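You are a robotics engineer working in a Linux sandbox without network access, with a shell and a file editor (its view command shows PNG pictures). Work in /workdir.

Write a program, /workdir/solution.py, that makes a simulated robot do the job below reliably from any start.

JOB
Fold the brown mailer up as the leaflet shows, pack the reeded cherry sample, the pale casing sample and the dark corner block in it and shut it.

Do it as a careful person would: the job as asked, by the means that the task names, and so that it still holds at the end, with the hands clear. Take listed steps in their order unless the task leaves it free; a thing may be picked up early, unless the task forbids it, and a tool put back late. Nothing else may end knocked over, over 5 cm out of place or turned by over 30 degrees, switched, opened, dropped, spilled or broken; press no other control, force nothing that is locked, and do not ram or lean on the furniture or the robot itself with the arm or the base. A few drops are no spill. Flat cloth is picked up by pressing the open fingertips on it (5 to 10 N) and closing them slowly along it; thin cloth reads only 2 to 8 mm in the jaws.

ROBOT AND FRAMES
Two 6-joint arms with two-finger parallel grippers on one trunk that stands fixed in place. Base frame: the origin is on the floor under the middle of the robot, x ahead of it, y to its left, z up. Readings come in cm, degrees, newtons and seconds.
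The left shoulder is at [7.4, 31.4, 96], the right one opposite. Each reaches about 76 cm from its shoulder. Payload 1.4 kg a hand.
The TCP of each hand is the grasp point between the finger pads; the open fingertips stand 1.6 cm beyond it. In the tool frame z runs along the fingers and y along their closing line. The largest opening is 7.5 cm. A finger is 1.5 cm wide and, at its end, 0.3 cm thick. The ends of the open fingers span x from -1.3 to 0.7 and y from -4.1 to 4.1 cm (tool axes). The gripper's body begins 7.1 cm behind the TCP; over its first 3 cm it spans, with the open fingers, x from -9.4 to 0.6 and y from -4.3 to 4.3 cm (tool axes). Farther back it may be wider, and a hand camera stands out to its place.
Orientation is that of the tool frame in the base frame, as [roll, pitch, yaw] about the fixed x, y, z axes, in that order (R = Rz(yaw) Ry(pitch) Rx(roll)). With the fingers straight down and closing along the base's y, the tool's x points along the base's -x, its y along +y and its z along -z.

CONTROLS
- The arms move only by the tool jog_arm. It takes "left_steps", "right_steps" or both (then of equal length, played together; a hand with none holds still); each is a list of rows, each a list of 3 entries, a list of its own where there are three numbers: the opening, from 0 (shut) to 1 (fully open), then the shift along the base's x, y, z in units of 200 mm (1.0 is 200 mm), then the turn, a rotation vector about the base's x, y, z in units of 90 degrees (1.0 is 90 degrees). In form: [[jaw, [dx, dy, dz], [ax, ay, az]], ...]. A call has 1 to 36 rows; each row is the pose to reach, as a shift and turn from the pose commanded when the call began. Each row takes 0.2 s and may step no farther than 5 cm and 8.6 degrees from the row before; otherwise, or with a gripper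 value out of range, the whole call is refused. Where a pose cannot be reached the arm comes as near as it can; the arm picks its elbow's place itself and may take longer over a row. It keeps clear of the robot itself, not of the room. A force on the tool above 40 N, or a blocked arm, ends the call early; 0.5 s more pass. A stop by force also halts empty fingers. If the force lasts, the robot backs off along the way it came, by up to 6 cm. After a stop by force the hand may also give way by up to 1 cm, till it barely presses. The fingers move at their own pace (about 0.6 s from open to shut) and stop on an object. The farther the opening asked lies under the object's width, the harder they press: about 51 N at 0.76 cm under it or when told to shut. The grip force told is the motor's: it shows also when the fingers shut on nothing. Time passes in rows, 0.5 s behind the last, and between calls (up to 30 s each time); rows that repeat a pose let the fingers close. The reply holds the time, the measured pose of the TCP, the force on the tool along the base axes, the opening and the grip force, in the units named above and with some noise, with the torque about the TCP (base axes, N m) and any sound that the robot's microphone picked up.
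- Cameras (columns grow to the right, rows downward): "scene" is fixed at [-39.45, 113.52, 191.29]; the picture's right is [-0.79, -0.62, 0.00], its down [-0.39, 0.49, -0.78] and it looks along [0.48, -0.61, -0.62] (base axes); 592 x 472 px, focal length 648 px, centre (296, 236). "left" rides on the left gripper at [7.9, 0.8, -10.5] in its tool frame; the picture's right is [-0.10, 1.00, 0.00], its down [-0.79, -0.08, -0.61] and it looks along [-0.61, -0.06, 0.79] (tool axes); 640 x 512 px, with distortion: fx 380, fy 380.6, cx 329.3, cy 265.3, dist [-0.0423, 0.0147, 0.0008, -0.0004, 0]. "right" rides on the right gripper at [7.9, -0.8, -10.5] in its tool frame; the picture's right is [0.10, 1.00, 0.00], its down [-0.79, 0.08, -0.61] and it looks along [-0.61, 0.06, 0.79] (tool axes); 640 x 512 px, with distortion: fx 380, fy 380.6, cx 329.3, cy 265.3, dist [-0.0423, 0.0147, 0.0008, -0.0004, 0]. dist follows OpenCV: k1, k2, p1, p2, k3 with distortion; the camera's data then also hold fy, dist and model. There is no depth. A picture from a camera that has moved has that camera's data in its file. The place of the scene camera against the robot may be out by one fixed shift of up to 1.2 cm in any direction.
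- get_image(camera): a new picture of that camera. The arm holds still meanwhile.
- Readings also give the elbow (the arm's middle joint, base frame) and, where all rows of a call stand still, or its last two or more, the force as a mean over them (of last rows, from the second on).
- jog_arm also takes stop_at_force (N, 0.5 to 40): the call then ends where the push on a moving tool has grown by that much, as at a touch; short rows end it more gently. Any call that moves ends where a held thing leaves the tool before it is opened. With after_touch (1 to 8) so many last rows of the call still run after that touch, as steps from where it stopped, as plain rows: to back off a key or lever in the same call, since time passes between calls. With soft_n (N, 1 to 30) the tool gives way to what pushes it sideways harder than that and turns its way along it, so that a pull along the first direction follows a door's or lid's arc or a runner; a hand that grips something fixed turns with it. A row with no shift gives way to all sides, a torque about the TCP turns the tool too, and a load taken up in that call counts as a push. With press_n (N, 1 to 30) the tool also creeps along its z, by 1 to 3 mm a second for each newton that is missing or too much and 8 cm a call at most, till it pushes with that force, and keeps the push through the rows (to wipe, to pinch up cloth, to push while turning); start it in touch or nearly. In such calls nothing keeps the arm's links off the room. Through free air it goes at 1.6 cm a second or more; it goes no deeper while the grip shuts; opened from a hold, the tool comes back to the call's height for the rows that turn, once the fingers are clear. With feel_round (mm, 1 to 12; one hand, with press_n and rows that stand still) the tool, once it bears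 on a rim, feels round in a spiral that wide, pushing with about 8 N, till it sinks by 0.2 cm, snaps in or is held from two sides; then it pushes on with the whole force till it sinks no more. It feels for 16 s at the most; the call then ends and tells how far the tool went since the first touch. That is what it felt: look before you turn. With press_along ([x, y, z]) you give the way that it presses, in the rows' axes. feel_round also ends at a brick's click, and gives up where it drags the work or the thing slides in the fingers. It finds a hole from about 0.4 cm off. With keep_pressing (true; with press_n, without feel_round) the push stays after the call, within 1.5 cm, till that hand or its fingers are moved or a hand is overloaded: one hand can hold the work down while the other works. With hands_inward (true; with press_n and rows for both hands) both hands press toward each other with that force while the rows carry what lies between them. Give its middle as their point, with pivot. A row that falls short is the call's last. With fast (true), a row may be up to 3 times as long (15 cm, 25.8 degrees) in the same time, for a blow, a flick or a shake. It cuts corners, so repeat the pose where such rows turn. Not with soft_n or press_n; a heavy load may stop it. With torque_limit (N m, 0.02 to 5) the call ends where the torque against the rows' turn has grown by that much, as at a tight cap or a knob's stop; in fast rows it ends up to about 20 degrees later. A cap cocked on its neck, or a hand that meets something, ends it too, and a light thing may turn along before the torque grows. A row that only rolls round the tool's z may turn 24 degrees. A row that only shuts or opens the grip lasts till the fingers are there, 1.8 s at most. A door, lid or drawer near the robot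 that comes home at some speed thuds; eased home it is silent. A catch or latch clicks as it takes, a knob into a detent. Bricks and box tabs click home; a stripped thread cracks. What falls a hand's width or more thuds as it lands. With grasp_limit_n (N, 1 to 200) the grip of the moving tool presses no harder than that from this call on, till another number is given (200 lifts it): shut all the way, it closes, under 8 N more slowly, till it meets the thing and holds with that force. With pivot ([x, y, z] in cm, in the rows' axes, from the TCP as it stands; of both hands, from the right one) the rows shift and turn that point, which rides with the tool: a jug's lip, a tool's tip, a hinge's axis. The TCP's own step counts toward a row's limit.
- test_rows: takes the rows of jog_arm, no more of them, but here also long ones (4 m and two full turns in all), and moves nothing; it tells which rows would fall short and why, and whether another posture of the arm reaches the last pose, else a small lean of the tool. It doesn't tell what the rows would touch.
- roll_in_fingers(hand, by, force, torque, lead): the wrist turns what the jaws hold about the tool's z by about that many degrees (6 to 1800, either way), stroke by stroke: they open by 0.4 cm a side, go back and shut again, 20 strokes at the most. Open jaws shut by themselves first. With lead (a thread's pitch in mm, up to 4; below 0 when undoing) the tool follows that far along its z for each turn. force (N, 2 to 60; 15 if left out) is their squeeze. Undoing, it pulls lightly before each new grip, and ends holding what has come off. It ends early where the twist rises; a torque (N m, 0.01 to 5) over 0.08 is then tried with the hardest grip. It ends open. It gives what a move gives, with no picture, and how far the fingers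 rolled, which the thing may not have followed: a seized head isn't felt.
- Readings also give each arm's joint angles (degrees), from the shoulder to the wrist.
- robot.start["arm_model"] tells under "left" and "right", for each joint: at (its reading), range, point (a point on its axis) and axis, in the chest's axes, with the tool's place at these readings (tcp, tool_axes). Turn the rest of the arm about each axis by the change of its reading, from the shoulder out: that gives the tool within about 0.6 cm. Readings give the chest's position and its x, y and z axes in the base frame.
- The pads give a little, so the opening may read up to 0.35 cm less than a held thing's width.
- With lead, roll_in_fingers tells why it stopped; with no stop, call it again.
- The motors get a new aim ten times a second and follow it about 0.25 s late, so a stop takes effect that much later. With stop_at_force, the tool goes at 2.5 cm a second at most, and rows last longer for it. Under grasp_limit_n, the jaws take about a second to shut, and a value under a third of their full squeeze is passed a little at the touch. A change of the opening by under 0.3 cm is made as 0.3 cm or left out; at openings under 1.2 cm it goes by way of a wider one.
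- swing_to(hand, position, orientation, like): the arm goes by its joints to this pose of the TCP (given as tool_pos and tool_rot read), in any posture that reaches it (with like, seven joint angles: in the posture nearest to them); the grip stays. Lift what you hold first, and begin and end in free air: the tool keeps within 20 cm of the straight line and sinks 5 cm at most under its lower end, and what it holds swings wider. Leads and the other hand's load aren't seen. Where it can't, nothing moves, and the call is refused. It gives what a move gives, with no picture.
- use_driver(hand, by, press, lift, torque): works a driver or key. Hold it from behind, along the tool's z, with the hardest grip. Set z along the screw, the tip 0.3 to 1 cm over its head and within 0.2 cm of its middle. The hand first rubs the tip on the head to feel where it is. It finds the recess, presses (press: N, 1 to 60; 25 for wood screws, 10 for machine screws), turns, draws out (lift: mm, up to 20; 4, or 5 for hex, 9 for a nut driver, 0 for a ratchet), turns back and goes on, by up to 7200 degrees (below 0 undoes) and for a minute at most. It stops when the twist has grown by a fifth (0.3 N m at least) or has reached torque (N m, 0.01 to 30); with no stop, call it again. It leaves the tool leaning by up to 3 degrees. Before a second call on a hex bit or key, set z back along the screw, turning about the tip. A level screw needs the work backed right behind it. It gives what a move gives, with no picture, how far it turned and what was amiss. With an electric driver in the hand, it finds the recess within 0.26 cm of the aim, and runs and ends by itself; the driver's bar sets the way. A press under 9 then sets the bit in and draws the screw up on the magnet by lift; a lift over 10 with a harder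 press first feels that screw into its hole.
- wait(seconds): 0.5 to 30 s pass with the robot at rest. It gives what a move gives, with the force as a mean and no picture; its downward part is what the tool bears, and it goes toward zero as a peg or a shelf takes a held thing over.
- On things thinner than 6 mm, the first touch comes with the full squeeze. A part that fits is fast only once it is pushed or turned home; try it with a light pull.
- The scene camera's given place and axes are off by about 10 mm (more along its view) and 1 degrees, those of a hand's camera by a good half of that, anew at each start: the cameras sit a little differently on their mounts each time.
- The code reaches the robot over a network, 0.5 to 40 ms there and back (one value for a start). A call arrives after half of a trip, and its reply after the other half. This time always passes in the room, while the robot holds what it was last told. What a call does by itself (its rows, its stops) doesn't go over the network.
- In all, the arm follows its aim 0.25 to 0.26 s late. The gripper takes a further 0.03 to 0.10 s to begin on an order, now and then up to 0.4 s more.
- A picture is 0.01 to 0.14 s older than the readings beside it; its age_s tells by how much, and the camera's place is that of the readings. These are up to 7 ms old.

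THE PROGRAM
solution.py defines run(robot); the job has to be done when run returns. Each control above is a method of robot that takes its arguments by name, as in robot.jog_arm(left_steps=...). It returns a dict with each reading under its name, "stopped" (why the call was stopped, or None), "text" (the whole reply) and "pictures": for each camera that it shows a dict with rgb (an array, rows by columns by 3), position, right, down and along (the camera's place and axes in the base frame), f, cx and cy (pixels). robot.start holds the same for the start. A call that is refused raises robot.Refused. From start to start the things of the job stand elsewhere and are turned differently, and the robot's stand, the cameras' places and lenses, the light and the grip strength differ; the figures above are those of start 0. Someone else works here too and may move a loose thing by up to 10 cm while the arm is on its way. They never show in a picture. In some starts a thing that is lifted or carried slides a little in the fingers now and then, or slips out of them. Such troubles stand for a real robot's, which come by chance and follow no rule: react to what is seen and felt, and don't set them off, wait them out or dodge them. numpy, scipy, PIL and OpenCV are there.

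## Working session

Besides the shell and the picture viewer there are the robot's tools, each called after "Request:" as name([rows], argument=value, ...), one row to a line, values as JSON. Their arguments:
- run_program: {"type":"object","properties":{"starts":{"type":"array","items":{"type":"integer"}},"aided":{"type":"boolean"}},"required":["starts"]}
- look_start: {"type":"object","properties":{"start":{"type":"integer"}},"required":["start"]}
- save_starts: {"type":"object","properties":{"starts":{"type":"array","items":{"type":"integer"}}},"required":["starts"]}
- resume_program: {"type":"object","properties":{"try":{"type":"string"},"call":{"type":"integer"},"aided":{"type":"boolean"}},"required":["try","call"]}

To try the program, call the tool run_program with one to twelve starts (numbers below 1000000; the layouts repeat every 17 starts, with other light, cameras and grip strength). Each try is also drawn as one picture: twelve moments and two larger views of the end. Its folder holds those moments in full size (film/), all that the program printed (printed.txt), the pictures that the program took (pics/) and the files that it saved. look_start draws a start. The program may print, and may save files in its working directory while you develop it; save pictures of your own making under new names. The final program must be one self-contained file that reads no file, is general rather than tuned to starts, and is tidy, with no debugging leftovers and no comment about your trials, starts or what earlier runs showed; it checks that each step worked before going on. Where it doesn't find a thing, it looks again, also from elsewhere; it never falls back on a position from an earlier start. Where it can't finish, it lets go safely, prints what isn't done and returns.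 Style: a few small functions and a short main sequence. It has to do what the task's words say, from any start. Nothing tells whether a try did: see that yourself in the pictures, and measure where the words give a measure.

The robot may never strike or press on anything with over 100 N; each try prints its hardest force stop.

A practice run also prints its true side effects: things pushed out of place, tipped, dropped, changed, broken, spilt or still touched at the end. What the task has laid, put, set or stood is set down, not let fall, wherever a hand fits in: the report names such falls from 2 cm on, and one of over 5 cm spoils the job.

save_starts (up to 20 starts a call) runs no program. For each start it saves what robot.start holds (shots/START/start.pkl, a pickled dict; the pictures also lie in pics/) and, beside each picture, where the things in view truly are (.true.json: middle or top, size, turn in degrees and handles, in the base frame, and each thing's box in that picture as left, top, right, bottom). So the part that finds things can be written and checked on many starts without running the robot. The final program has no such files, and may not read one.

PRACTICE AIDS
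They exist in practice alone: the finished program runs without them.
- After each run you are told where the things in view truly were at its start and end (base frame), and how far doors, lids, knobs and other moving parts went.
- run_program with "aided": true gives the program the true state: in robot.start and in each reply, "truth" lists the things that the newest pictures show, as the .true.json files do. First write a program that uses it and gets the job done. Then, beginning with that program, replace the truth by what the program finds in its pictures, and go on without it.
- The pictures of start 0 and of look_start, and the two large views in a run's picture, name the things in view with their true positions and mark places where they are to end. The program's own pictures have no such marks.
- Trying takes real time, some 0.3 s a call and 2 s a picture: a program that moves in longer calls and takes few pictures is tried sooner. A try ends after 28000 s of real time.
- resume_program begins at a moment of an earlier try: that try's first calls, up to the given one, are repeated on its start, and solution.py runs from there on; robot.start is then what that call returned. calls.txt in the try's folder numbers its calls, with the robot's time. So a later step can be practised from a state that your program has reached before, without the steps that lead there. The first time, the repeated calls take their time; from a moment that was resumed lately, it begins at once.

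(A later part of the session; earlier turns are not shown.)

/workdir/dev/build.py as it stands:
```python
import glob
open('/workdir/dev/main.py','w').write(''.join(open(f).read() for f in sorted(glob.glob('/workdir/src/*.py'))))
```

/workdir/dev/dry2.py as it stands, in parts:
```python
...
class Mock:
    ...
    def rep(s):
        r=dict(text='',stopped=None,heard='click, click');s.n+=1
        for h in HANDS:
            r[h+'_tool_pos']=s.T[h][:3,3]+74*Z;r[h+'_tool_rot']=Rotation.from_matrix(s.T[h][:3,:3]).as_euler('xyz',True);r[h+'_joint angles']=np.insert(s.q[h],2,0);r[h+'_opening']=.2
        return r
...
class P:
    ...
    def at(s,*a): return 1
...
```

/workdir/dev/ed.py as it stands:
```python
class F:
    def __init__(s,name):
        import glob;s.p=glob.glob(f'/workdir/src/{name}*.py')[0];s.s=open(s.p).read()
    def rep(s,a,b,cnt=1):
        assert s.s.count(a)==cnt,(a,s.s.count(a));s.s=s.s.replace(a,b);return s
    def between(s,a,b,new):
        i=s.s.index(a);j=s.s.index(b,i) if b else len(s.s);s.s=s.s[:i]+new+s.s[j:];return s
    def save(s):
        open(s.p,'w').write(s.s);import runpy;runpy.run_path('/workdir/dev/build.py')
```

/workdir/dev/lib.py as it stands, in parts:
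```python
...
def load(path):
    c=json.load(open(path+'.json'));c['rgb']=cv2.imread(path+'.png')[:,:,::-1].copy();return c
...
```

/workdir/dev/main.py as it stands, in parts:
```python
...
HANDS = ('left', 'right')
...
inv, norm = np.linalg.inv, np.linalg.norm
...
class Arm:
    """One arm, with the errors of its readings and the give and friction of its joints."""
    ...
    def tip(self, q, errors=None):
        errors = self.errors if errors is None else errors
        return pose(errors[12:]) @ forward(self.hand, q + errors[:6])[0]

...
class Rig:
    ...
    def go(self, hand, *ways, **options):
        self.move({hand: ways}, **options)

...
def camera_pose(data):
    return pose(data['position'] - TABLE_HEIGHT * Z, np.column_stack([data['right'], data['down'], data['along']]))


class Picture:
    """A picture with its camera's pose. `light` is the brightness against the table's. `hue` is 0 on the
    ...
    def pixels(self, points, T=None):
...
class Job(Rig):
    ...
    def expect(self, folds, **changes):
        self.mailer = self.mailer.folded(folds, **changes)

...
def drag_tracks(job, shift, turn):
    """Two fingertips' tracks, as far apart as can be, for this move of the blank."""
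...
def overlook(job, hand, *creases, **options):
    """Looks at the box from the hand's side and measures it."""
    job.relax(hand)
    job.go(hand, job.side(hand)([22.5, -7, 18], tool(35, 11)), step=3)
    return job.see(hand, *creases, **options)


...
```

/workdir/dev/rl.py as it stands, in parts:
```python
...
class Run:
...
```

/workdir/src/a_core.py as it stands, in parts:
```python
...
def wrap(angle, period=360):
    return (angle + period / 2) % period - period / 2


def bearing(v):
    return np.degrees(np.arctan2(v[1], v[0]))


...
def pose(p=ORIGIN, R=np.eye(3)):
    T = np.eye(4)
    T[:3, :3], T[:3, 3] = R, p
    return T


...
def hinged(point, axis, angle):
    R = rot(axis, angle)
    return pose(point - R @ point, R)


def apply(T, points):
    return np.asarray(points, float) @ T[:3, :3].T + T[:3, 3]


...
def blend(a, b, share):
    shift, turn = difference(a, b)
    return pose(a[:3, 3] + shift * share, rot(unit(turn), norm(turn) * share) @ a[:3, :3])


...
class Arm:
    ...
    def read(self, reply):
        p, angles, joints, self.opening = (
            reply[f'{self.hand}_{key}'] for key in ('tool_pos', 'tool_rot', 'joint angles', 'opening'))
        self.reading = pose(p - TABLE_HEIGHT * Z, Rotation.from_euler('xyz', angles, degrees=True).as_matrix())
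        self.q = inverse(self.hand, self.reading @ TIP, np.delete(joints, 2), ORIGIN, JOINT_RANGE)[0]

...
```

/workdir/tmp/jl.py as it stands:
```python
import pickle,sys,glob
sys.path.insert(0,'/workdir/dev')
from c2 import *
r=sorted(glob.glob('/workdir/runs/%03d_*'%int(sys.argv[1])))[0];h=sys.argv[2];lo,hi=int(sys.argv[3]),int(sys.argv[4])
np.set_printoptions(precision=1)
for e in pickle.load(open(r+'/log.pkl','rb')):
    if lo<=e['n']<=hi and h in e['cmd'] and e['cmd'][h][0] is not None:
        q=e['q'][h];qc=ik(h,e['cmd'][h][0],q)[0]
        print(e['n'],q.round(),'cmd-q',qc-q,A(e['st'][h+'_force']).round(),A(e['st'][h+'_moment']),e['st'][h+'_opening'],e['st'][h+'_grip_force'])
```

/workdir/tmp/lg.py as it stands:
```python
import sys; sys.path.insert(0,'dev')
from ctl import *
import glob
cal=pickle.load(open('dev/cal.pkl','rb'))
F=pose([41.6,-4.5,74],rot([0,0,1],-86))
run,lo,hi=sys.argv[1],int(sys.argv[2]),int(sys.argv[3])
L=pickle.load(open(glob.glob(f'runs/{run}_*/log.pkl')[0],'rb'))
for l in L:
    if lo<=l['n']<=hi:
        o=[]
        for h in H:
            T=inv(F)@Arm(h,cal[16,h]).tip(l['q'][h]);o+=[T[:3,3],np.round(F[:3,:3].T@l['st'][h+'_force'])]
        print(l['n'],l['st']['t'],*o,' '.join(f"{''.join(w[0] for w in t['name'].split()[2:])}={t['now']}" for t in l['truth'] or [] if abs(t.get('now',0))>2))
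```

```bash
cd /workdir; python dev/lg.py 90:10 | tail -50; echo; python dev/lg.py 90:6 | tail -62
```

```text
51 parking_place pale casing sample Sample(place=([51, 53]), heading=(10.0))
64 r 91 49.6,-8.6 170.3 | 50.1,-8.3,74.1 170 t0  | 
70 r 97 43.8,-6.6 146.4 | 44.2,-6.1,74.2 147 t0  | 
76 r 98 42.5,-6.7 117.7 | 42.9,-6.2,74.2 118 t0  | 
82 r 97 42.2,-8. 86.8 | 42.6,-7.6,74.2 87 t0  | 
88 r 99 41.2,-9.6 59.3 | 41.5,-9.2,74.2 60 t0  | 
94 r 15/99 40.1,-10.8 41.3 | 40.4,-10.4,74.2 42 t0  | 
100 r 16/96 36.4,-10.9 29.8 | 36.7,-10.6,74.1 30 t0  | 
106 r 11/94 36.3,-10.6 21.9 | 36.5,-10.4,74.1 22 t0  | 
112 r 12/95 37.1,-10.4 14.4 | 37.3,-10.2,74.1 15 t0  | 
118 r 94 38.8,-10.2 8.0 | 39.3,-9.8,74.2 9 t0  | 
124 r 83 39.7,-9.8 3.6 | 39.8,-9.5,74.2 4 t0  | 
151 cal True [89. 93. 89. 92. 81. 54. 94. 97. 95. 91. 71. 51.] tips 15 est[ 39.5 -10.    0. ] y3.6  box[39.8, -9.5, 74.2] y4 t0
151 STEP make_room real 245
155 r 91 39.9,-9.8 3.7 | 39.8,-9.6,74.2 4 t0  | 
162 done lift_edge False [0.0, 6.9]
170 done lift_edge True [0.0, 5.17]
172 done pinch_base True [0.0, 0.24]
177 done flip_base  [0.0, 0.22]
195 done overfold_back  [0.0, 0.24]
201 STEP fold_back_wall real 415
203 l 55/44/80/90/84 39.7,1.9 -0.1 | 40.0,2.5,79.8 1 t82 b=83/82 f=0/- | lbe=-45
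210 STEP fold_front_wall real 439
212 r 54/54 44.4,-0.1 -89.4 | 44.3,0.1,74.1 -89 t0 b=82/82 f=69/88 | lbe=-40
226 r 58/58 43.8,-0.6 -89.1 | 44.2,0.1,74.1 -89 t0 b=84/85 | lbe=-40 rbe=84
226 scan right back ear 86
244 r 62/63 43.6,-0.3 -90.8 | 43.8,0.2,74.1 -90 t0 b=85/85 | lbe=-40 rbe=84
244 scan right top 88
254 r 67 43.9,-0.3 -89.6 | 43.9,0.3,74.1 -89 t0 b=86/85 | lbe=-40 rbe=84 rfe=84
254 scan right front ear 68
260 r 71 43.7,-0.5 -90.5 | 43.8,0.2,74.1 -89 t0 b=93/92 | lbe=-40 rbe=84 rfe=84
260 done straighten_back True [0.2, 0.0]
273 r 49/49 42.9,-0.1 -89.5 | 43.3,0.1,74.1 -89 t0 b=89/89 | lbe=-40 rbe=86
273 scan right outer 48
284 HEARD click, click
284 done lock_inner_wall  [0.2, 2.04]
286 STEP fold_right_side real 664
288 l 47/47 42.9,-0.6 -88.8 | 43.0,-0.1,74.2 -89 t0 b=88/88 f=69/91 | riw=98 rwt=82
302 l 43/45 42.2,-0.6 -90.2 | 42.8,-0.2,74.3 -89 t1 b=89/88 | riw=98 rwt=82
302 scan left back ear 0
317 l 39/38 42.1,-0.6 -89.7 | 42.7,-0.2,74.4 -89 t1 b=89/88 | riw=98 rwt=82
317 scan left back ear 2
334 l 38/38 42.1,-0.7 -89.7 | 42.7,-0.2,74.4 -89 t1 b=86/88 | riw=98 rwt=82
334 scan left back ear 2
334 Traceback (most recent call last):
  drv.py", line 65, in drive
  main.py", line 1317, in fold_left_side
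  main.py", line 1294, in fold_side
  main.py", line 693, in repeated
main.Trouble: the left back ear does not stay folded

154 done pinch_base True [0.0, 0.22]
159 done flip_base  [0.0, 0.22]
177 done overfold_back  [0.0, 0.22]
183 STEP fold_back_wall real 396
185 l 93/98/61/62 40.4,2.3 -0.6 | 40.1,2.3,79.8 0 t81 b=83/81 f=-4/- | 
191 STEP fold_front_wall real 424
193 r 53/54 44.,-0.6 -89.1 | 43.3,-0.6,74.2 -89 t0 b=81/81 f=66/88 | lbe=-13
211 r 49/50 43.2,-0.3 -89.0 | 42.3,-0.1,74.1 -89 t0 b=87/86 | lbe=-13 rbe=83
211 scan right back ear 82
224 r 57/56 43.3,-0.3 -89.8 | 42.5,-0.1,74.1 -89 t0 b=87/87 | lbe=-13 rbe=83
224 scan right top 90
237 r 61/59 43.8,-0.4 -88.4 | 43.1,-0.1,74.1 -88 t0 b=88/88 | lbe=-13 rbe=83
237 scan right front ear 66
249 r 44/45 43.5,0.1 -88.8 | 42.8,-0.1,74.1 -89 t0 b=87/87 | lbe=-13
249 scan right outer 46
260 HEARD click, click
260 done lock_inner_wall  [0.22, 2.04]
262 STEP fold_right_side real 644
264 l 64/66 43.2,-0.1 -88.1 | 42.6,-0.2,74.2 -89 t0 b=88/88 f=88/90 | rwt=86
276 l 69 43.,-0.2 -88.5 | 42.4,-0.2,74.3 -89 t1 b=88/88 | rwt=86
276 scan left back ear 78
288 l 50/51 43.1,-0.6 -87.1 | 42.5,-0.5,74.3 -89 t1 b=87/88 | lbe=79
288 scan left top 84
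299 l 48/48 43.4,-0.6 -88.3 | 42.8,-0.5,74.2 -90 t1 b=88/88 | 
299 scan left front ear 84
309 l 59/59 43.1,-0.9 -88.5 | 42.6,-0.5,74.3 -89 t1 b=86/87 | lwt=86
309 scan left outer 46
320 HEARD click, click
320 done lock_inner_wall  [2.04, 0.85]
321 STEP fold_left_side real 824
323 l 61/61 43.1,-0.4 -88.3 | 42.7,-0.4,74.1 -89 t0 l=-2/- | lwt=83
334 pick_up reeded cherry sample ('left', 25)
344 done place_in_box True [5.0, 0.0]
346 l 68 43.7,-0.8 -89.7 | 43.2,-0.6,74.1 -90 t0 l=-3/- | lwt=83
347 done lies_in_box True [0.0, 0.0]
361 pick_up pale casing sample ('left', 25)
371 done place_in_box True [4.98, 0.0]
373 l 71 43.9,-1. -89.4 | 43.3,-0.8,74.1 -89 t0 l=-3/- | lwt=83
374 done lies_in_box True [0.0, 0.0]
383 pick_up dark corner block ('right', 25)
389 done place_in_box True [0.0, 5.19]
391 r 66 44.2,-0.6 -89.6 | 43.4,-0.8,74.1 -89 t0 l=-3/- | lwt=83
392 done lies_in_box True [0.0, 0.0]
392 STEP pack_samples real 933
394 l 71 43.7,-0.9 -88.5 | 43.4,-0.8,74.1 -89 t0 l=-3/- | lwt=83
398 done take_lid True [0.2, 0.0]
400 r 58/58 43.8,-1. -88.1 | 43.2,-0.9,74.1 -88 t0 l=-1/- | lwt=83
409 r 66 43.7,-1.2 -89.3 | 42.9,-0.9,74.2 -89 t0 l=-0/- | lwt=83
409 scan right wing 88
414 r 63/62 42.9,-0.3 -90.1 | 42.3,-0.2,74.1 -90 t0 l=-0/- | lwt=83
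418 done take_lid True [5.31, 0.2]
420 l 56/57 43.,0.1 -89.8 | 42.3,-0.2,74.1 -90 t0 l=2/- | 
429 l 69 42.4,0.3 -87.1 | 42.2,-0.2,74.1 -90 t0 l=1/- | llw=85
429 scan left wing 78
431 STEP fold_wings real 1043
433 l 70 42.4,0. -88.2 | 42.2,-0.1,74.1 -89 t0 l=-1/- | llw=85 lwt=83
438 r 65 42.6,-0.4 -87.9 | 41.9,-0.1,74.1 -87 t0 l=-2/- t=2/- | llw=85 lwt=83
452 r 66/66/61 43.2,-0. -86.2 | 42.4,0.2,74.1 -86 t0 l=-1/- t=59/58 | llw=85 lwt=83
452 done crease_tuck True [0.0, 0.0]
494 r 66/67/56/57/58 42.8,-0.2 -85.5 | 42.2,0.0,74.1 -85 t0 l=86/92 | lwt=84
494 done shut_lid True [0.0, 0.0]
496 STEP close_box real 1224
```

```bash
cd /workdir; grep -A2 -E '^#(288|302|317|334) .*see' runs/090_start10/log.txt; python dev/rl.py 2 0.8 90:10 288o 302o; cat dev/rl.py | head -40
```

```text
#288 t507 see left ('back', 'front') [47. 47.] 
      est[42.9 -0.6  0. ] y-88.8 b=88 f=69 rbe=90 rt=90 rfe=90 ro=90 ri=90 
      box[43.0, -0.1, 74.2] y-89 t0 bw=88 fw=91 rbe=90 rfe=90 riw=98 row=90 rwt=82
#302 t535 see left ('back',) [43. 45.] 
      est[42.2 -0.6  0. ] y-90.2 b=89 f=69 rbe=90 rt=90 rfe=90 ro=90 ri=90 lbe=82 
      box[42.8, -0.2, 74.3] y-89 t1 bw=88 fw=90 rbe=90 rfe=90 riw=98 row=90 rwt=82
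--
#317 t564 see left ('back',) [39. 38.] 
      est[42.1 -0.6  0. ] y-89.7 b=89 f=69 rbe=90 rt=90 rfe=90 ro=90 ri=90 lbe=82 
      box[42.7, -0.2, 74.4] y-89 t1 bw=88 fw=90 rbe=90 rfe=90 riw=98 row=90 rwt=82
--
#334 t594 see left ('back',) [38. 38.] 
      est[42.1 -0.7  0. ] y-89.7 b=86 f=69 rbe=90 rt=90 rfe=90 ro=90 ri=90 lbe=82 
      box[42.7, -0.2, 74.4] y-89 t1 bw=88 fw=90 rbe=90 rfe=90 riw=98 row=90 rwt=82
2
"""offline access to a run made with drv.py"""
import sys,glob,pickle,json,os;sys.path.insert(0,'/workdir/dev')
from main import *
np.set_printoptions(precision=1,suppress=True,linewidth=250)
def folder(r):
    r=str(r).split(':');return sorted(glob.glob('/workdir/runs/%03d_%s'%(int(r[0]),'start'+r[1] if len(r)>1 else '*')))[0]
class Run:
    def __init__(s,r):
        s.d=folder(r);s.log,s.fits=pickle.load(open(s.d+'/log.pkl','rb'));s.by={e['n']:e for e in s.log}
        ns=[e['n'] for e in s.log if e['name']=='get_image'];fs=sorted(glob.glob(s.d+'/pics/*.png'),key=lambda f:int(os.path.basename(f).split('_')[0]))
        s.files=dict(zip(ns,fs[len(fs)-len(ns):]))
    def picture(s,n):
        e=s.by[n];d=dict(e['data'],rgb=cv2.imread(s.files[n])[...,::-1]) ;return Picture(d,e['T'])
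    def truth(s,n): return {t['name'].replace('brown mailer ',''):t for t in s.by[n]['r'].get('truth',[])}
def tile(ims,cols,sc):
    T=[]
    for name,im in ims:
        k=min(640/im.shape[1],512/im.shape[0],1);im=cv2.resize(im,None,fx=k,fy=k,interpolation=cv2.INTER_AREA) if k<1 else im
        c=np.zeros((512,640,3),np.uint8);c[:im.shape[0],:im.shape[1]]=im;c=cv2.resize(c,None,fx=sc,fy=sc,interpolation=cv2.INTER_AREA if sc<1 else cv2.INTER_CUBIC)
        cv2.putText(c,str(name),(4,16),0,.55,(0,255,255),2);T.append(c)
    while len(T)%cols: T.append(T[0]*0)
    cv2.imwrite('/workdir/tmp/m.png',np.vstack([np.hstack(T[i:i+cols]) for i in range(0,len(T),cols)]))
def overlay(p,im,m,col=(255,0,255)):
    im=im.copy()
    for x,y in p.pixels(p.silhouette(m)[1]): cv2.circle(im,(int(round(x)),int(round(y))),1,col,-1)
    return im
if __name__=='__main__':  # rl.py COLS SCALE RUN:START items [RUN:START items]...   item: n, lo-hi, fN; suffix o = overlay of last fit
    ims=[]
    for a in sys.argv[3:]:
        if ':' in a: R=Run(a);continue
        if a[0]=='f': ims+=[(a,cv2.imread(f)) for f in glob.glob(R.d+'/film/%02d_*.png'%int(a[1:]))];continue
        o=a.endswith('o');lo,hi=(list(map(int,a.rstrip('o').split('-')))*2)[:2]
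        for n,f in R.files.items():
            if lo<=n<=hi:
                im=cv2.imread(f);F=[x for x in R.fits if x[0]==n]
                if o and F: p=R.picture(n);p.T=F[-1][1];im=overlay(p,im,max(F,key=lambda x:x[4][1])[4][0])
                ims.append((f'{os.path.basename(R.d)[-7:]} {n}',im))
    tile(ims,int(sys.argv[1]),float(sys.argv[2]));print(len(ims))
```

View /workdir/tmp/m.png

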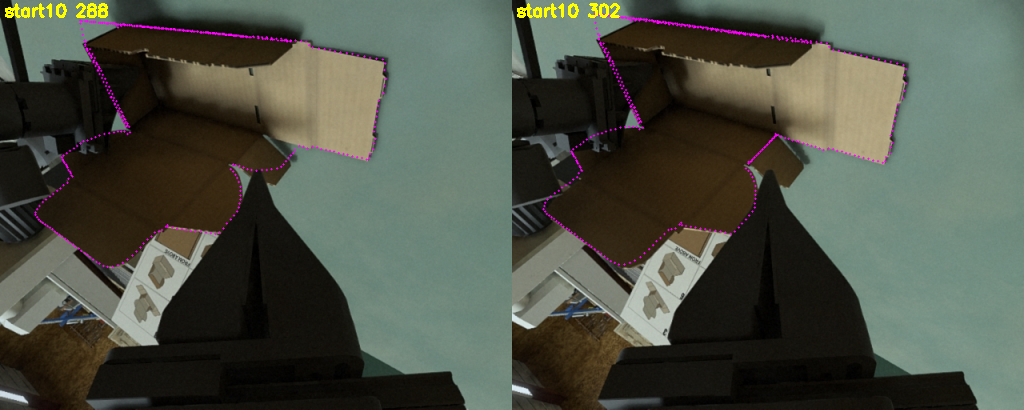

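```bash
cd /workdir; python - <<'E'
import sys;sys.path.insert(0,'dev')
from rl import *
ims=[]
for s in range(17):
    f=glob.glob(f'shots/{s}/pics/*scene.png')
    if f: ims.append((s,cv2.imread(f[0])[60:400,120:560]))
T=[cv2.putText(cv2.resize(i,None,fx=.72,fy=.72,interpolation=cv2.INTER_AREA),str(s),(4,16),0,.55,(0,255,255),2) for s,i in ims]
while len(T)%5: T.append(T[0]*0)
cv2.imwrite('tmp/m.png',np.vstack([np.hstack(T[i:i+5]) for i in range(0,len(T),5)]))
for s in range(17):
    names={}
    for f in glob.glob(f'shots/{s}/pics/*.true.json'):
        d=json.load(open(f))
        for t in (d if isinstance(d,list) else d.get('things',d.get('truth',[]))):
            if 'mailer' not in t['name'] and 'sample' not in t['name'] and 'block' not in t['name']: names[t['name']]=t.get('centre')
    print(s,names)
E
```

```text
0 {}
1 {}
2 {}
3 {}
4 {}
5 {}
6 {}
7 {}
8 {}
9 {}
10 {}
11 {}
12 {}
13 {}
14 {}
15 {}
16 {}
```

View /workdir/tmp/m.png

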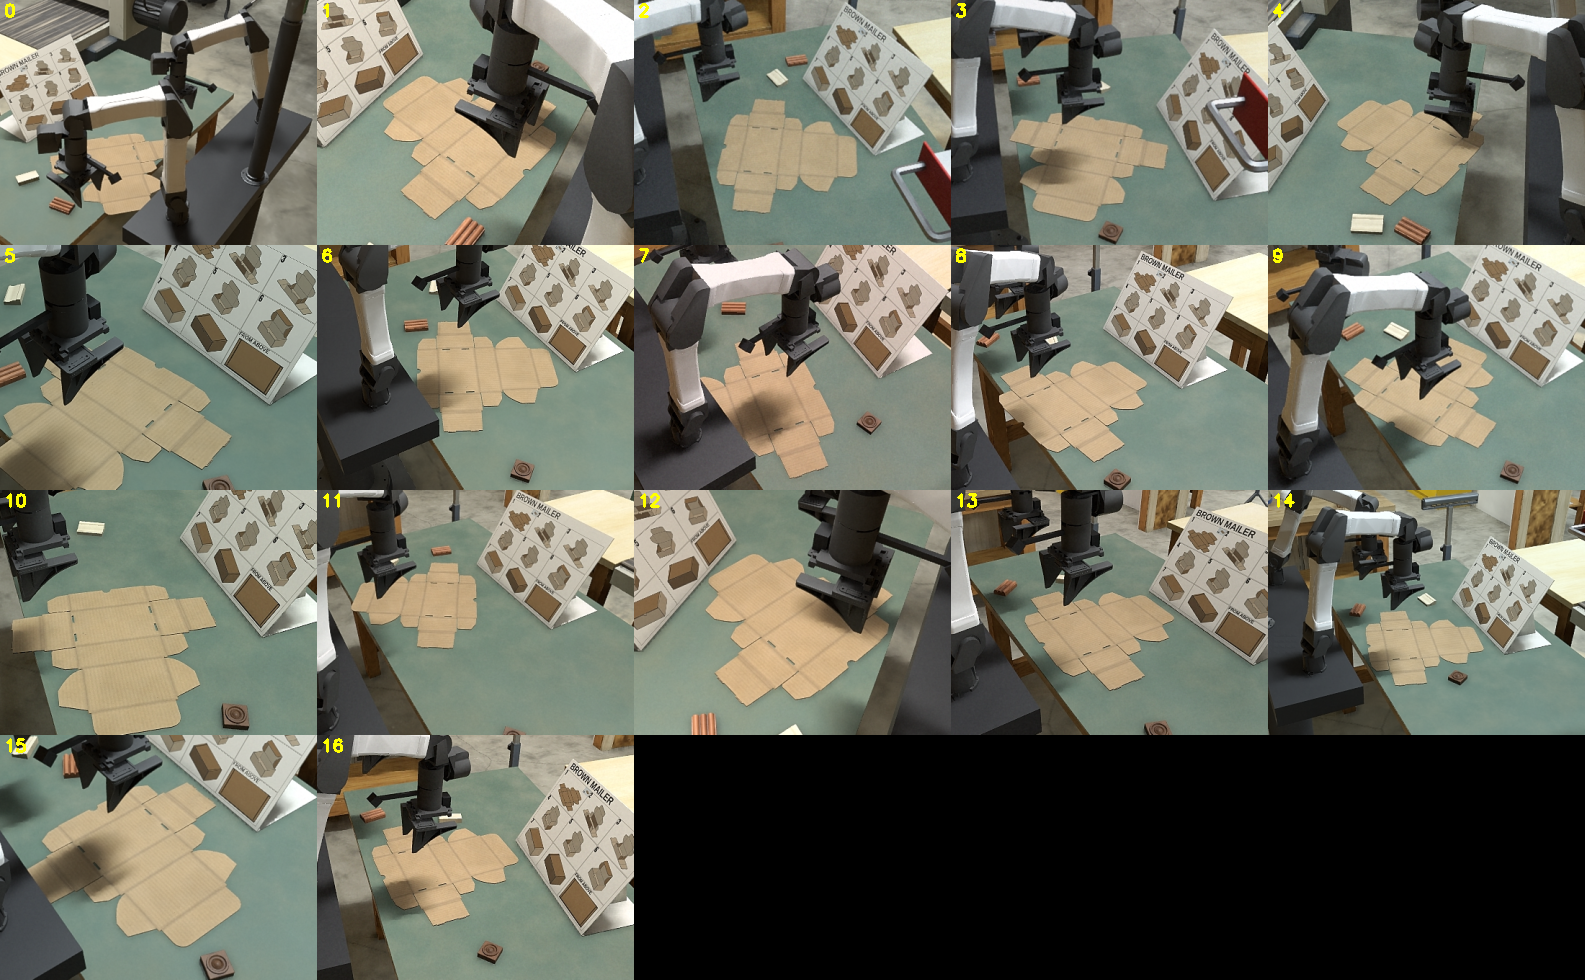

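```bash
cd /workdir; python dev/lg.py 87:14 | tail -4; python - <<'E'
import sys;sys.path.insert(0,'dev')
from rl import *
for r in ('87:14','90:6'):
    R=Run(r);print(list(R.files)[-3:])
E
python dev/rl.py 2 1 90:6 452o 494o; cat tmp/t11.py
```

```text
495 done shut_lid  [0.0, 5.97]
498 l 81 44.3,1.1 -83.4 | 44.7,0.3,74.1 -84 t0 l=90/92 | lwt=83 rwt=86
500 r 69/69 44.5,0.8 -83.7 | 44.7,0.3,74.1 -84 t0 l=90/- | lwt=83 rwt=86
501 STEP close_box real 1232
[459, 498, 500]
[438, 452, 494]
2
import sys,time;sys.path.insert(0,'/workdir/dev')
from rl import *
R=Run('87:14');out=[]
for n,cs in (191,['right back ear','right front ear','right top','right outer']),(208,['right back ear','right top']),(224,['right back ear','right top']),(234,['right back ear','right front ear','right top']),(255,['right outer']),(285,['left back ear']),(298,['left top']),(308,['left back ear','left front ear','left top']),(320,['left outer']),(406,['right wing']),(417,['right wing']),(425,['left wing']),(435,['left wing']),(438,['left wing','tuck']),(459,['tuck','right wing']):
    p=R.picture(n);f=[x for x in R.fits if x[0]==n][-1];m,sh=p.fit(f[2],*f[3]);print(n,f'{f[4][1]:.2f} {sh:.2f}',[(c,int(p.scan(m,c))) for c in cs])
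```

View /workdir/tmp/m.png

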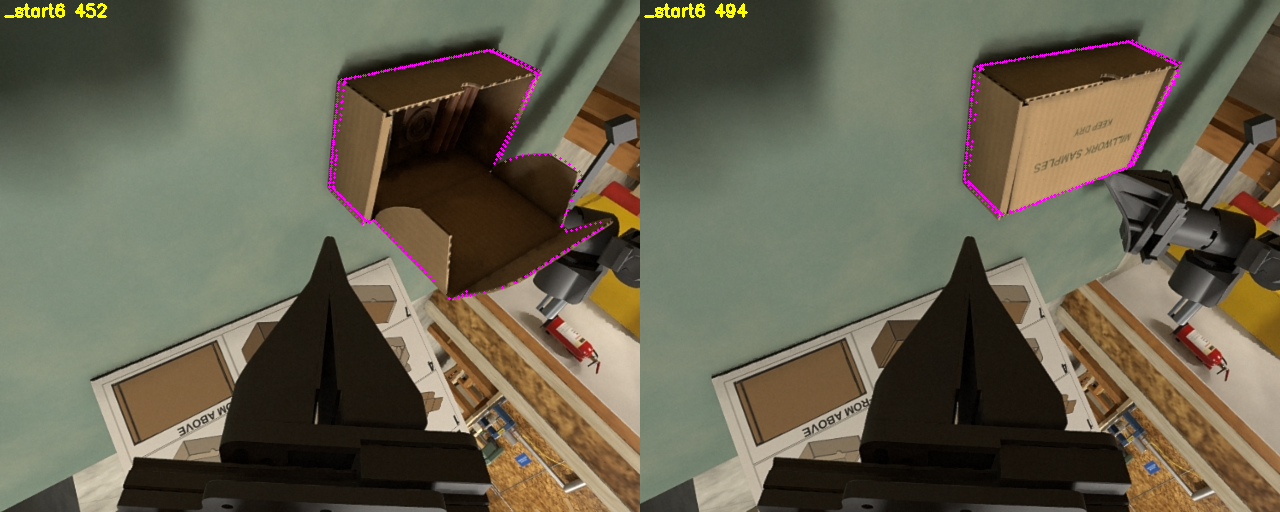

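```bash
cd /workdir; cat dev/jl.py; python dev/jl.py 90:10 left 100 112; python dev/jl.py 90:10 right 100 112
```

```text
"""jl.py RUN:START hand lo hi : calls with tip, miss, force, opening"""
from rl import *
R=Run(sys.argv[1]);h=sys.argv[2];start=pickle.load(open('/workdir/shots/16/start.pkl','rb'));a=Arm(h,start)
for e in R.log:
    r=e['r']
    if int(sys.argv[3])<=e['n']<=int(sys.argv[4]) and h+'_tool_pos' in r and (h+'_steps' in e['kw'] or e['name']=='wait' or len(sys.argv)>5):
        G,pt,push,a.errors=e['goal'][h];a.read(r);T=a.tip(a.q);d=difference(G@pose(pt),T@pose(pt))
        print(e['n'],f"t{r['t']:.0f}",len(e['kw'].get(h+'_steps',[])),apply(T,pt),'e',d[0],d[1].round().astype(int),'F',np.round(r[h+'_force']).astype(int),'o',r[h+'_opening'],round(r[h+'_grip_force']),'q',a.q.round().astype(int),r.get('stopped') or '',r.get('heard') or '')
101 t139 8 [36.6 10.8  1.5] e [-0.2  0.1 -0. ] [0 0 0] F [-3  3  3] o 0.0 45 q [32 42 95 43 92  2]  
102 t140 3 [36.6 10.8 -0.6] e [-0.2  0.1 -0.6] [0 0 0] F [2 0 5] o 0.0 45 q [32 45 96 40 92  2]  
103 t144 13 [47.2  9.4 -0.9] e [-4.6  1.5 -0.9] [4 9 0] F [-15   5  11] o 0.0 45 q [26 57 70 45 91  3]  
104 t145 5 [51.7  7.9  5.8] e [-0.1  0.  -0.2] [0 0 0] F [-4  2 -2] o 0.0 45 q [25 52 65 46 92  2]  
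105 t147 5 [39.5  7.1 16.6] e [ 0.  -0.1  0. ] [0 0 0] F [ 5 -2  1] o 0.0 44 q [24 22 93 49 76 30]  
107 t149 8 [39.7 10.6  1.5] e [ 0. -0. -0.] [0 0 0] F [-2  2  2] o 0.0 44 q [29 47 86 48 92  2]  
108 t150 3 [39.4 10.7 -0.6] e [-0.3  0.1 -0.6] [0 0 0] F [ 1 -2  5] o 0.0 45 q [30 49 87 45 92  2]  
109 t153 13 [49.3  8.8 -0.8] e [-2.2  0.8 -0.8] [ 2  5 -1] F [-11   4   6] o 0.0 44 q [26 57 70 40 91  2]  
110 t155 5 [51.5  8.1  5.9] e [-0.1  0.1 -0.1] [0 0 0] F [ 4 -2 -1] o 0.0 44 q [25 52 65 46 92  2]  
111 t156 5 [39.5  7.4 16.7] e [0.  0.1 0.2] [0 0 0] F [ 4 -2  1] o 0.0 45 q [24 21 93 49 75 30]  
101 t139 8 [ 40.8 -18.7   1.6] e [-0.1 -0.1  0.1] [0 0 0] F [0 0 1] o 0.0 42 q [18 43 95 42 89  3]  
102 t140 3 [ 40.6 -18.9  -0.2] e [-0.3 -0.2 -0.2] [0 1 0] F [-3 -1  6] o 0.0 41 q [18 45 95 39 89  3]  
103 t144 13 [ 38.9 -19.   -0.1] e [-0.5 -0.  -0.1] [ 0  1 -1] F [ 4 -1  3] o 0.0 42 q [ 18  42 101  37  88   3]  
104 t145 5 [ 39.2 -19.2   5.9] e [-0.2 -0.2 -0.1] [0 0 0] F [ 2  1 -3] o 0.0 42 q [18 35 97 47 89  3]  
105 t147 5 [ 39.5 -22.1  16.5] e [ 0.  0. -0.] [0 0 0] F [4 0 0] o 0.0 42 q [  1  16 101  53  67   7]  
107 t149 8 [ 39.6 -18.9   1.4] e [-0.1  0.  -0.1] [0 0 0] F [0 0 2] o 0.0 41 q [18 41 99 40 89  3]  
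108 t150 3 [ 39.4 -19.1  -0.2] e [-0.3 -0.2 -0.2] [0 1 0] F [4 1 8] o 0.0 42 q [18 43 99 37 89  3]  
109 t153 13 [ 38.8 -18.9  -0.1] e [-0.8  0.1 -0.1] [0 1 0] F [-2 -4  7] o 0.0 42 q [ 18  42 100  38  88   3]  
110 t155 5 [ 39.3 -19.2   6. ] e [-0.2 -0.2  0. ] [0 0 0] F [ 0  0 -2] o 0.0 42 q [18 35 96 48 89  3]  
111 t156 5 [ 39.5 -22.   16.6] e [-0.  0.  0.] [0 0 0] F [5 1 1] o 0.0 41 q [  1  16 101  52  67   8]  
```

```bash
cd /workdir; cat > tmp/t13.py <<'E'
import sys;sys.path.insert(0,'/workdir/dev')
from rl import *
start=pickle.load(open('/workdir/shots/16/start.pkl','rb'))
for run in sys.argv[1:]:
    R=Run(run);print(run)
    ims=[n for n in R.files]
    for n0,n1 in zip(ims,ims[1:]):
        if n1-n0!=6 or 'left_steps' not in R.by[n0+3]['kw'] or 'right_steps' not in R.by[n0+3]['kw']: continue
        F=[[x for x in R.fits if x[0]==n] for n in (n0,n1)]
        if not all(F): continue
        T0,T1=[max(f,key=lambda x:x[4][1])[4][0].T for f in F]
        s=f'{n0} yaw {bearing(T0[:,0]):.0f}->{bearing(T1[:,0]):.0f}'
        for h in HANDS:
            a=Arm(h,start);P=[]
            for k in 2,3:
                e=R.by[n0+k];G,pt,push,a.errors=e['goal'][h];a.read(e['r']);P.append((a.tip(a.q)[:3,3],G[:3,3],np.round(e['r'][h+'_force']).astype(int)))
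            l0,l1=apply(inv(T0),P[0][0]),apply(inv(T1),P[1][0])
            s+=f" | {h[0]} spot{l0[:2].round()} go{(P[1][1]-P[0][1])[:2].round()} lag{norm((P[1][0]-P[1][1])[:2]):.1f} slip{norm((l1-l0)[:2]):.1f} z{P[0][0][2]:.1f} F{P[0][2][2]} {P[1][2]}"
        print(s)
E
python tmp/t13.py 90:10 90:6 87:14
```

```text
90:10
64 yaw 170->146 | l spot[13. -9.] go[3. 8.] lag0.5 slip4.7 z-0.5 F6 [-4  0  3] | r spot[-10.  19.] go[-24.   4.] lag0.6 slip9.2 z-0.1 F8 [ 5 -1  3]
70 yaw 146->118 | l spot[12. -9.] go[10. -0.] lag0.9 slip5.7 z-0.6 F6 [-6  4  4] | r spot[-12.   9.] go[-12.   1.] lag0.3 slip3.7 z-0.2 F7 [4 0 4]
76 yaw 118->87 | l spot[18. -0.] go[14.  0.] lag0.6 slip5.6 z-0.5 F6 [0 0 1] | r spot[-18.   1.] go[-13.  -2.] lag0.7 slip3.7 z-0.2 F6 [5 0 5]
82 yaw 87->59 | l spot[18.  0.] go[12. -7.] lag0.4 slip6.0 z-0.6 F6 [-6  4  4] | r spot[-12.  -8.] go[-11.  -3.] lag0.6 slip3.7 z-0.2 F8 [5 0 4]
88 yaw 59->41 | l spot[12.  9.] go[10. -4.] lag0.3 slip7.5 z-0.5 F6 [-2  2  4] | r spot[-1. -9.] go[-6. -4.] lag0.5 slip3.1 z-0.1 F6 [4 1 3]
94 yaw 41->30 | l spot[11. 19.] go[16. -3.] lag6.0 slip10.0 z-0.6 F4 [-10   4  11] | r spot[-0. -9.] go[-7. -1.] lag0.5 slip1.9 z-0.2 F7 [5 0 4]
100 yaw 30->22 | l spot[11. 19.] go[15. -3.] lag4.8 slip7.9 z-0.6 F5 [-15   5  11] | r spot[-0. -9.] go[-2. -0.] lag0.5 slip0.5 z-0.2 F6 [ 4 -1  3]
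106 yaw 22->14 | l spot[11. 19.] go[12. -3.] lag2.4 slip6.6 z-0.6 F5 [-11   4   6] | r spot[-0. -9.] go[-0. -0.] lag0.8 slip0.4 z-0.2 F8 [-2 -4  7]
112 yaw 14->8 | l spot[11. 19.] go[ 8. -2.] lag0.3 slip5.1 z-0.6 F5 [-4  0  2] | r spot[-0. -9.] go[0. 0.] lag0.6 slip0.7 z-0.2 F7 [-4 -4  5]
118 yaw 8->4 | l spot[-0. 25.] go[5. 0.] lag0.8 slip3.3 z-0.6 F5 [-4  1  2] | r spot[-0. -9.] go[-0.  0.] lag0.9 slip1.0 z-0.2 F8 [ 1 -1  3]
90:6
67 yaw -116->-88 | l spot[-18.  -1.] go[-11.  13.] lag0.5 slip5.6 z-0.4 F5 [ 3 -3  2] | r spot[18. -0.] go[16. 12.] lag0.5 slip7.1 z-0.1 F7 [-5 -4  5]
73 yaw -88->-58 | l spot[-12.  18.] go[-12.  12.] lag0.5 slip6.0 z-0.4 F6 [ 6 -3  1] | r spot[18. -0.] go[14.  9.] lag0.4 slip3.6 z-0.1 F7 [-4 -3  6]
79 yaw -58->-31 | l spot[-12.  18.] go[-16.   0.] lag0.5 slip9.3 z-0.6 F6 [ 6 -2 -2] | r spot[12. -9.] go[11.  2.] lag0.6 slip1.4 z-0.1 F8 [-5 -3  6]
85 yaw -31->-10 | l spot[-1. 25.] go[-16.   2.] lag0.6 slip6.8 z-0.6 F6 [ 5 -1  1] | r spot[12. -9.] go[5. 4.] lag0.3 slip1.1 z-0.1 F9 [-3 -3  5]
91 yaw -10->-1 | l spot[-0. 25.] go[-6. -2.] lag0.6 slip2.3 z-0.7 F5 [3 0 1] | r spot[11. -9.] go[1. 0.] lag0.5 slip0.3 z0.0 F9 [-4 -4  6]
87:14
84 yaw -105->-66 | l spot[-12.   8.] go[-15.   8.] lag0.4 slip6.2 z-0.3 F7 [ 4 -1  4] | r spot[18. -0.] go[14.  7.] lag0.7 slip3.9 z0.0 F7 [ 1 -1  4]
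90 yaw -66->-37 | l spot[-12.  18.] go[-21.   1.] lag0.1 slip13.3 z-0.4 F8 [ 6 -1  2] | r spot[12. -9.] go[12.  2.] lag0.2 slip2.0 z0.0 F7 [-6 -2  6]
96 yaw -37->-9 | l spot[-1. 25.] go[-21.   2.] lag0.5 slip8.9 z-0.4 F6 [ 5 -1  2] | r spot[12. -9.] go[6. 5.] lag1.3 slip2.3 z-0.0 F7 [-3 -2  6]
102 yaw -9->-2 | l spot[-0. 25.] go[-7. -3.] lag0.5 slip2.5 z-0.5 F6 [ 6 -2  1] | r spot[-0. -9.] go[-0. -3.] lag0.3 slip0.7 z0.0 F8 [2 5 3]
```

```bash
cd /workdir; cat > tmp/t14.py <<'E'
import sys;sys.path.insert(0,'/workdir/dev')
from rl import *
T=[]
for s in range(17):
    st=pickle.load(open(f'/workdir/shots/{s}/start.pkl','rb'))
    pts=np.stack(np.broadcast_arrays(np.arange(90,10,-.33)[:,None],np.arange(65,-65,-.33),0),-1)
    d=st['pictures']['scene'];p=Picture(d,camera_pose(d));px=p.pixels(pts).astype(np.float32)
    im=cv2.remap(d['rgb'][...,::-1].copy(),px[...,0],px[...,1],cv2.INTER_LINEAR)
    for x in range(20,90,10): cv2.line(im,(0,int((90-x)/.33)),(400,int((90-x)/.33)),(0,255,255) if x==40 else (255,255,255),1)
    cv2.line(im,(197,0),(197,250),(255,255,255),1)
    T.append(cv2.putText(im,str(s),(4,16),0,.55,(0,255,255),2))
while len(T)%4: T.append(T[0]*0)
cv2.imwrite('tmp/m.png',np.vstack([np.hstack(T[i:i+4]) for i in range(0,len(T),4)]))
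E
python tmp/t14.py
```

```text
(no output)
```

View /workdir/tmp/m.png

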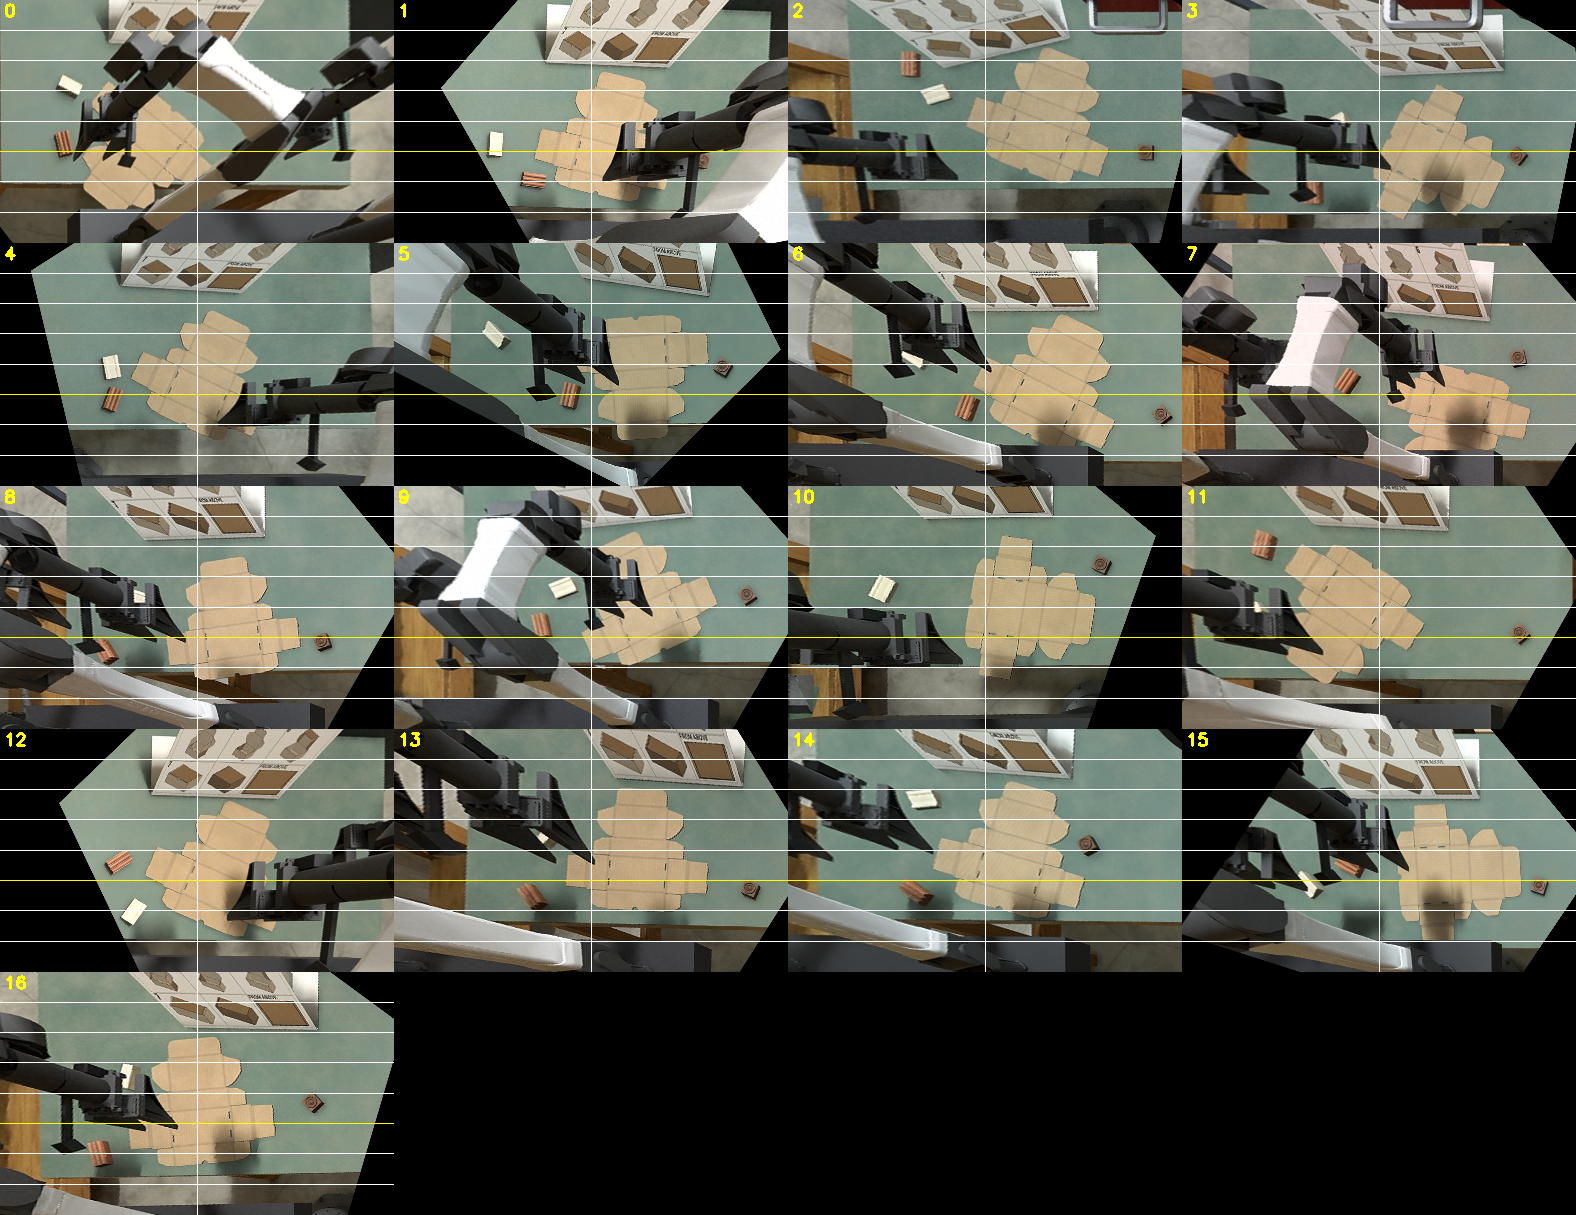

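```bash
cd /workdir
python - <<'E'
import sys;sys.path.insert(0,'dev')
from ed import F
F('d').rep("""            slope, slant = 87, (45, np.interp(angle, [0, 45, 85], [10, 25, 45]))
""","""            slope, slant = 87, (np.interp(angle, [-60, 0], [50, 45]), np.interp(angle, [-60, 0, 45, 85], [0, 10, 25, 45]))
""").rep("""    job.go(hand, *([at(0, 14, 12), at(-20, 7, 4), at(-28)] if wall == 'back' else [at(-30, 5, 11), at(-32)]), within=.3)
    for angles in range(0, 76, 15), (90, 105), (120, 136):
        job.go(hand, *[at(angle, force=min(2, angle / 30)) for angle in angles], step=1, within=.3)
""","""    start, approach = (-66, [(0, 14, 12), (-35, 9, 5), (-66, 6.4)]) if wall == 'back' else (-32, [(-30, 5, 11)])
    job.go(hand, *[at(*place) for place in approach], at(start), within=.3)
    for angles in np.linspace(start, 75, 10)[1:], (90, 105), (120, 136):
        job.go(hand, *[at(angle, force=np.clip(angle / 30, 0, 2)) for angle in angles], step=1, within=.3)
""").rep("""    overlook(job, hand, 'back', 'front')
    fold_ear""","""    overlook(job, hand, 'back')
    fold_ear""").save()
F('b').rep("np.arange(-10, 121, 2)","np.arange(-70, 121, 2)").save()
F('e').rep("guesses=guesses)[0] > 86","guesses=guesses)[0] > 84").save()
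F('c').rep("DRAG_FORCE = 5\n","DRAG_FORCE = 5\nDRAG_YIELD = .75  # the share of the fingertips' way that the blank follows\n").rep("slid into place', 16","slid into place', 22").rep("drag_tracks(job, shift, np.clip(turn * 1.1, -45, 45))","drag_tracks(job, shift / DRAG_YIELD, np.clip(turn / DRAG_YIELD, -45, 45))").rep("""    turned = hinged((a + c) / 2, Z, .85 * wrap(bearing(b - d) - bearing(a - c)))
    job.expect({}, T=pose((b + d - a - c) / 2) @ turned @ job.mailer.T)
""","""    moved = pose((b + d - a - c) / 2) @ hinged((a + c) / 2, Z, wrap(bearing(b - d) - bearing(a - c)))
    job.expect({}, T=blend(job.mailer.T, moved @ job.mailer.T, DRAG_YIELD))
""").save()
E
python dev/dry2.py; python tmp/t11.py
```

```text
[[np.True_, np.True_, np.True_, np.True_, np.True_, np.True_, np.True_, np.True_, np.True_], [np.True_, np.True_, np.True_, np.True_, np.True_, np.True_, np.True_, np.True_, np.True_]]
fold_back_wall 49 121
  near ['<module>', 'fold_front_wall'] left 0.6 [35.  -5.2 12.7] [ 60.  59.  43.  84. 126.  54.]
  near ['<module>', 'fold_front_wall'] left 0.31 [35.  -6.9 11.5] [ 60.  62.  38.  84. 123.  55.]
fold_front_wall 59 141
fold_right_side 164 311
fold_left_side 268 483
pack_samples 383 627
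fold_wings 455 737
  near ['close_box', 'repeated', 'crease_tuck'] right 0.3 [49.  -3.5 16.9] [ 32.  37. 142. -84.  77. -90.]
close_box 534 858
191 0.48 0.48 [('right back ear', -10), ('right front ear', 0), ('right top', 2), ('right outer', 0)]
208 0.56 0.54 [('right back ear', 86), ('right top', 2)]
224 0.61 0.60 [('right back ear', 84), ('right top', 90)]
234 0.62 0.60 [('right back ear', 84), ('right front ear', 82), ('right top', 90)]
255 0.56 0.45 [('right outer', 48)]
285 0.75 0.71 [('left back ear', 78)]
298 0.60 0.69 [('left top', 88)]
308 0.69 0.66 [('left back ear', 78), ('left front ear', 84), ('left top', 88)]
320 0.72 0.60 [('left outer', 46)]
406 0.59 0.61 [('right wing', 4)]
417 0.69 0.70 [('right wing', 88)]
425 0.95 0.73 [('left wing', 0)]
435 0.84 0.68 [('left wing', 80)]
438 0.83 0.71 [('left wing', 80), ('tuck', -2)]
459 0.77 0.67 [('tuck', 0), ('right wing', 88)]
```

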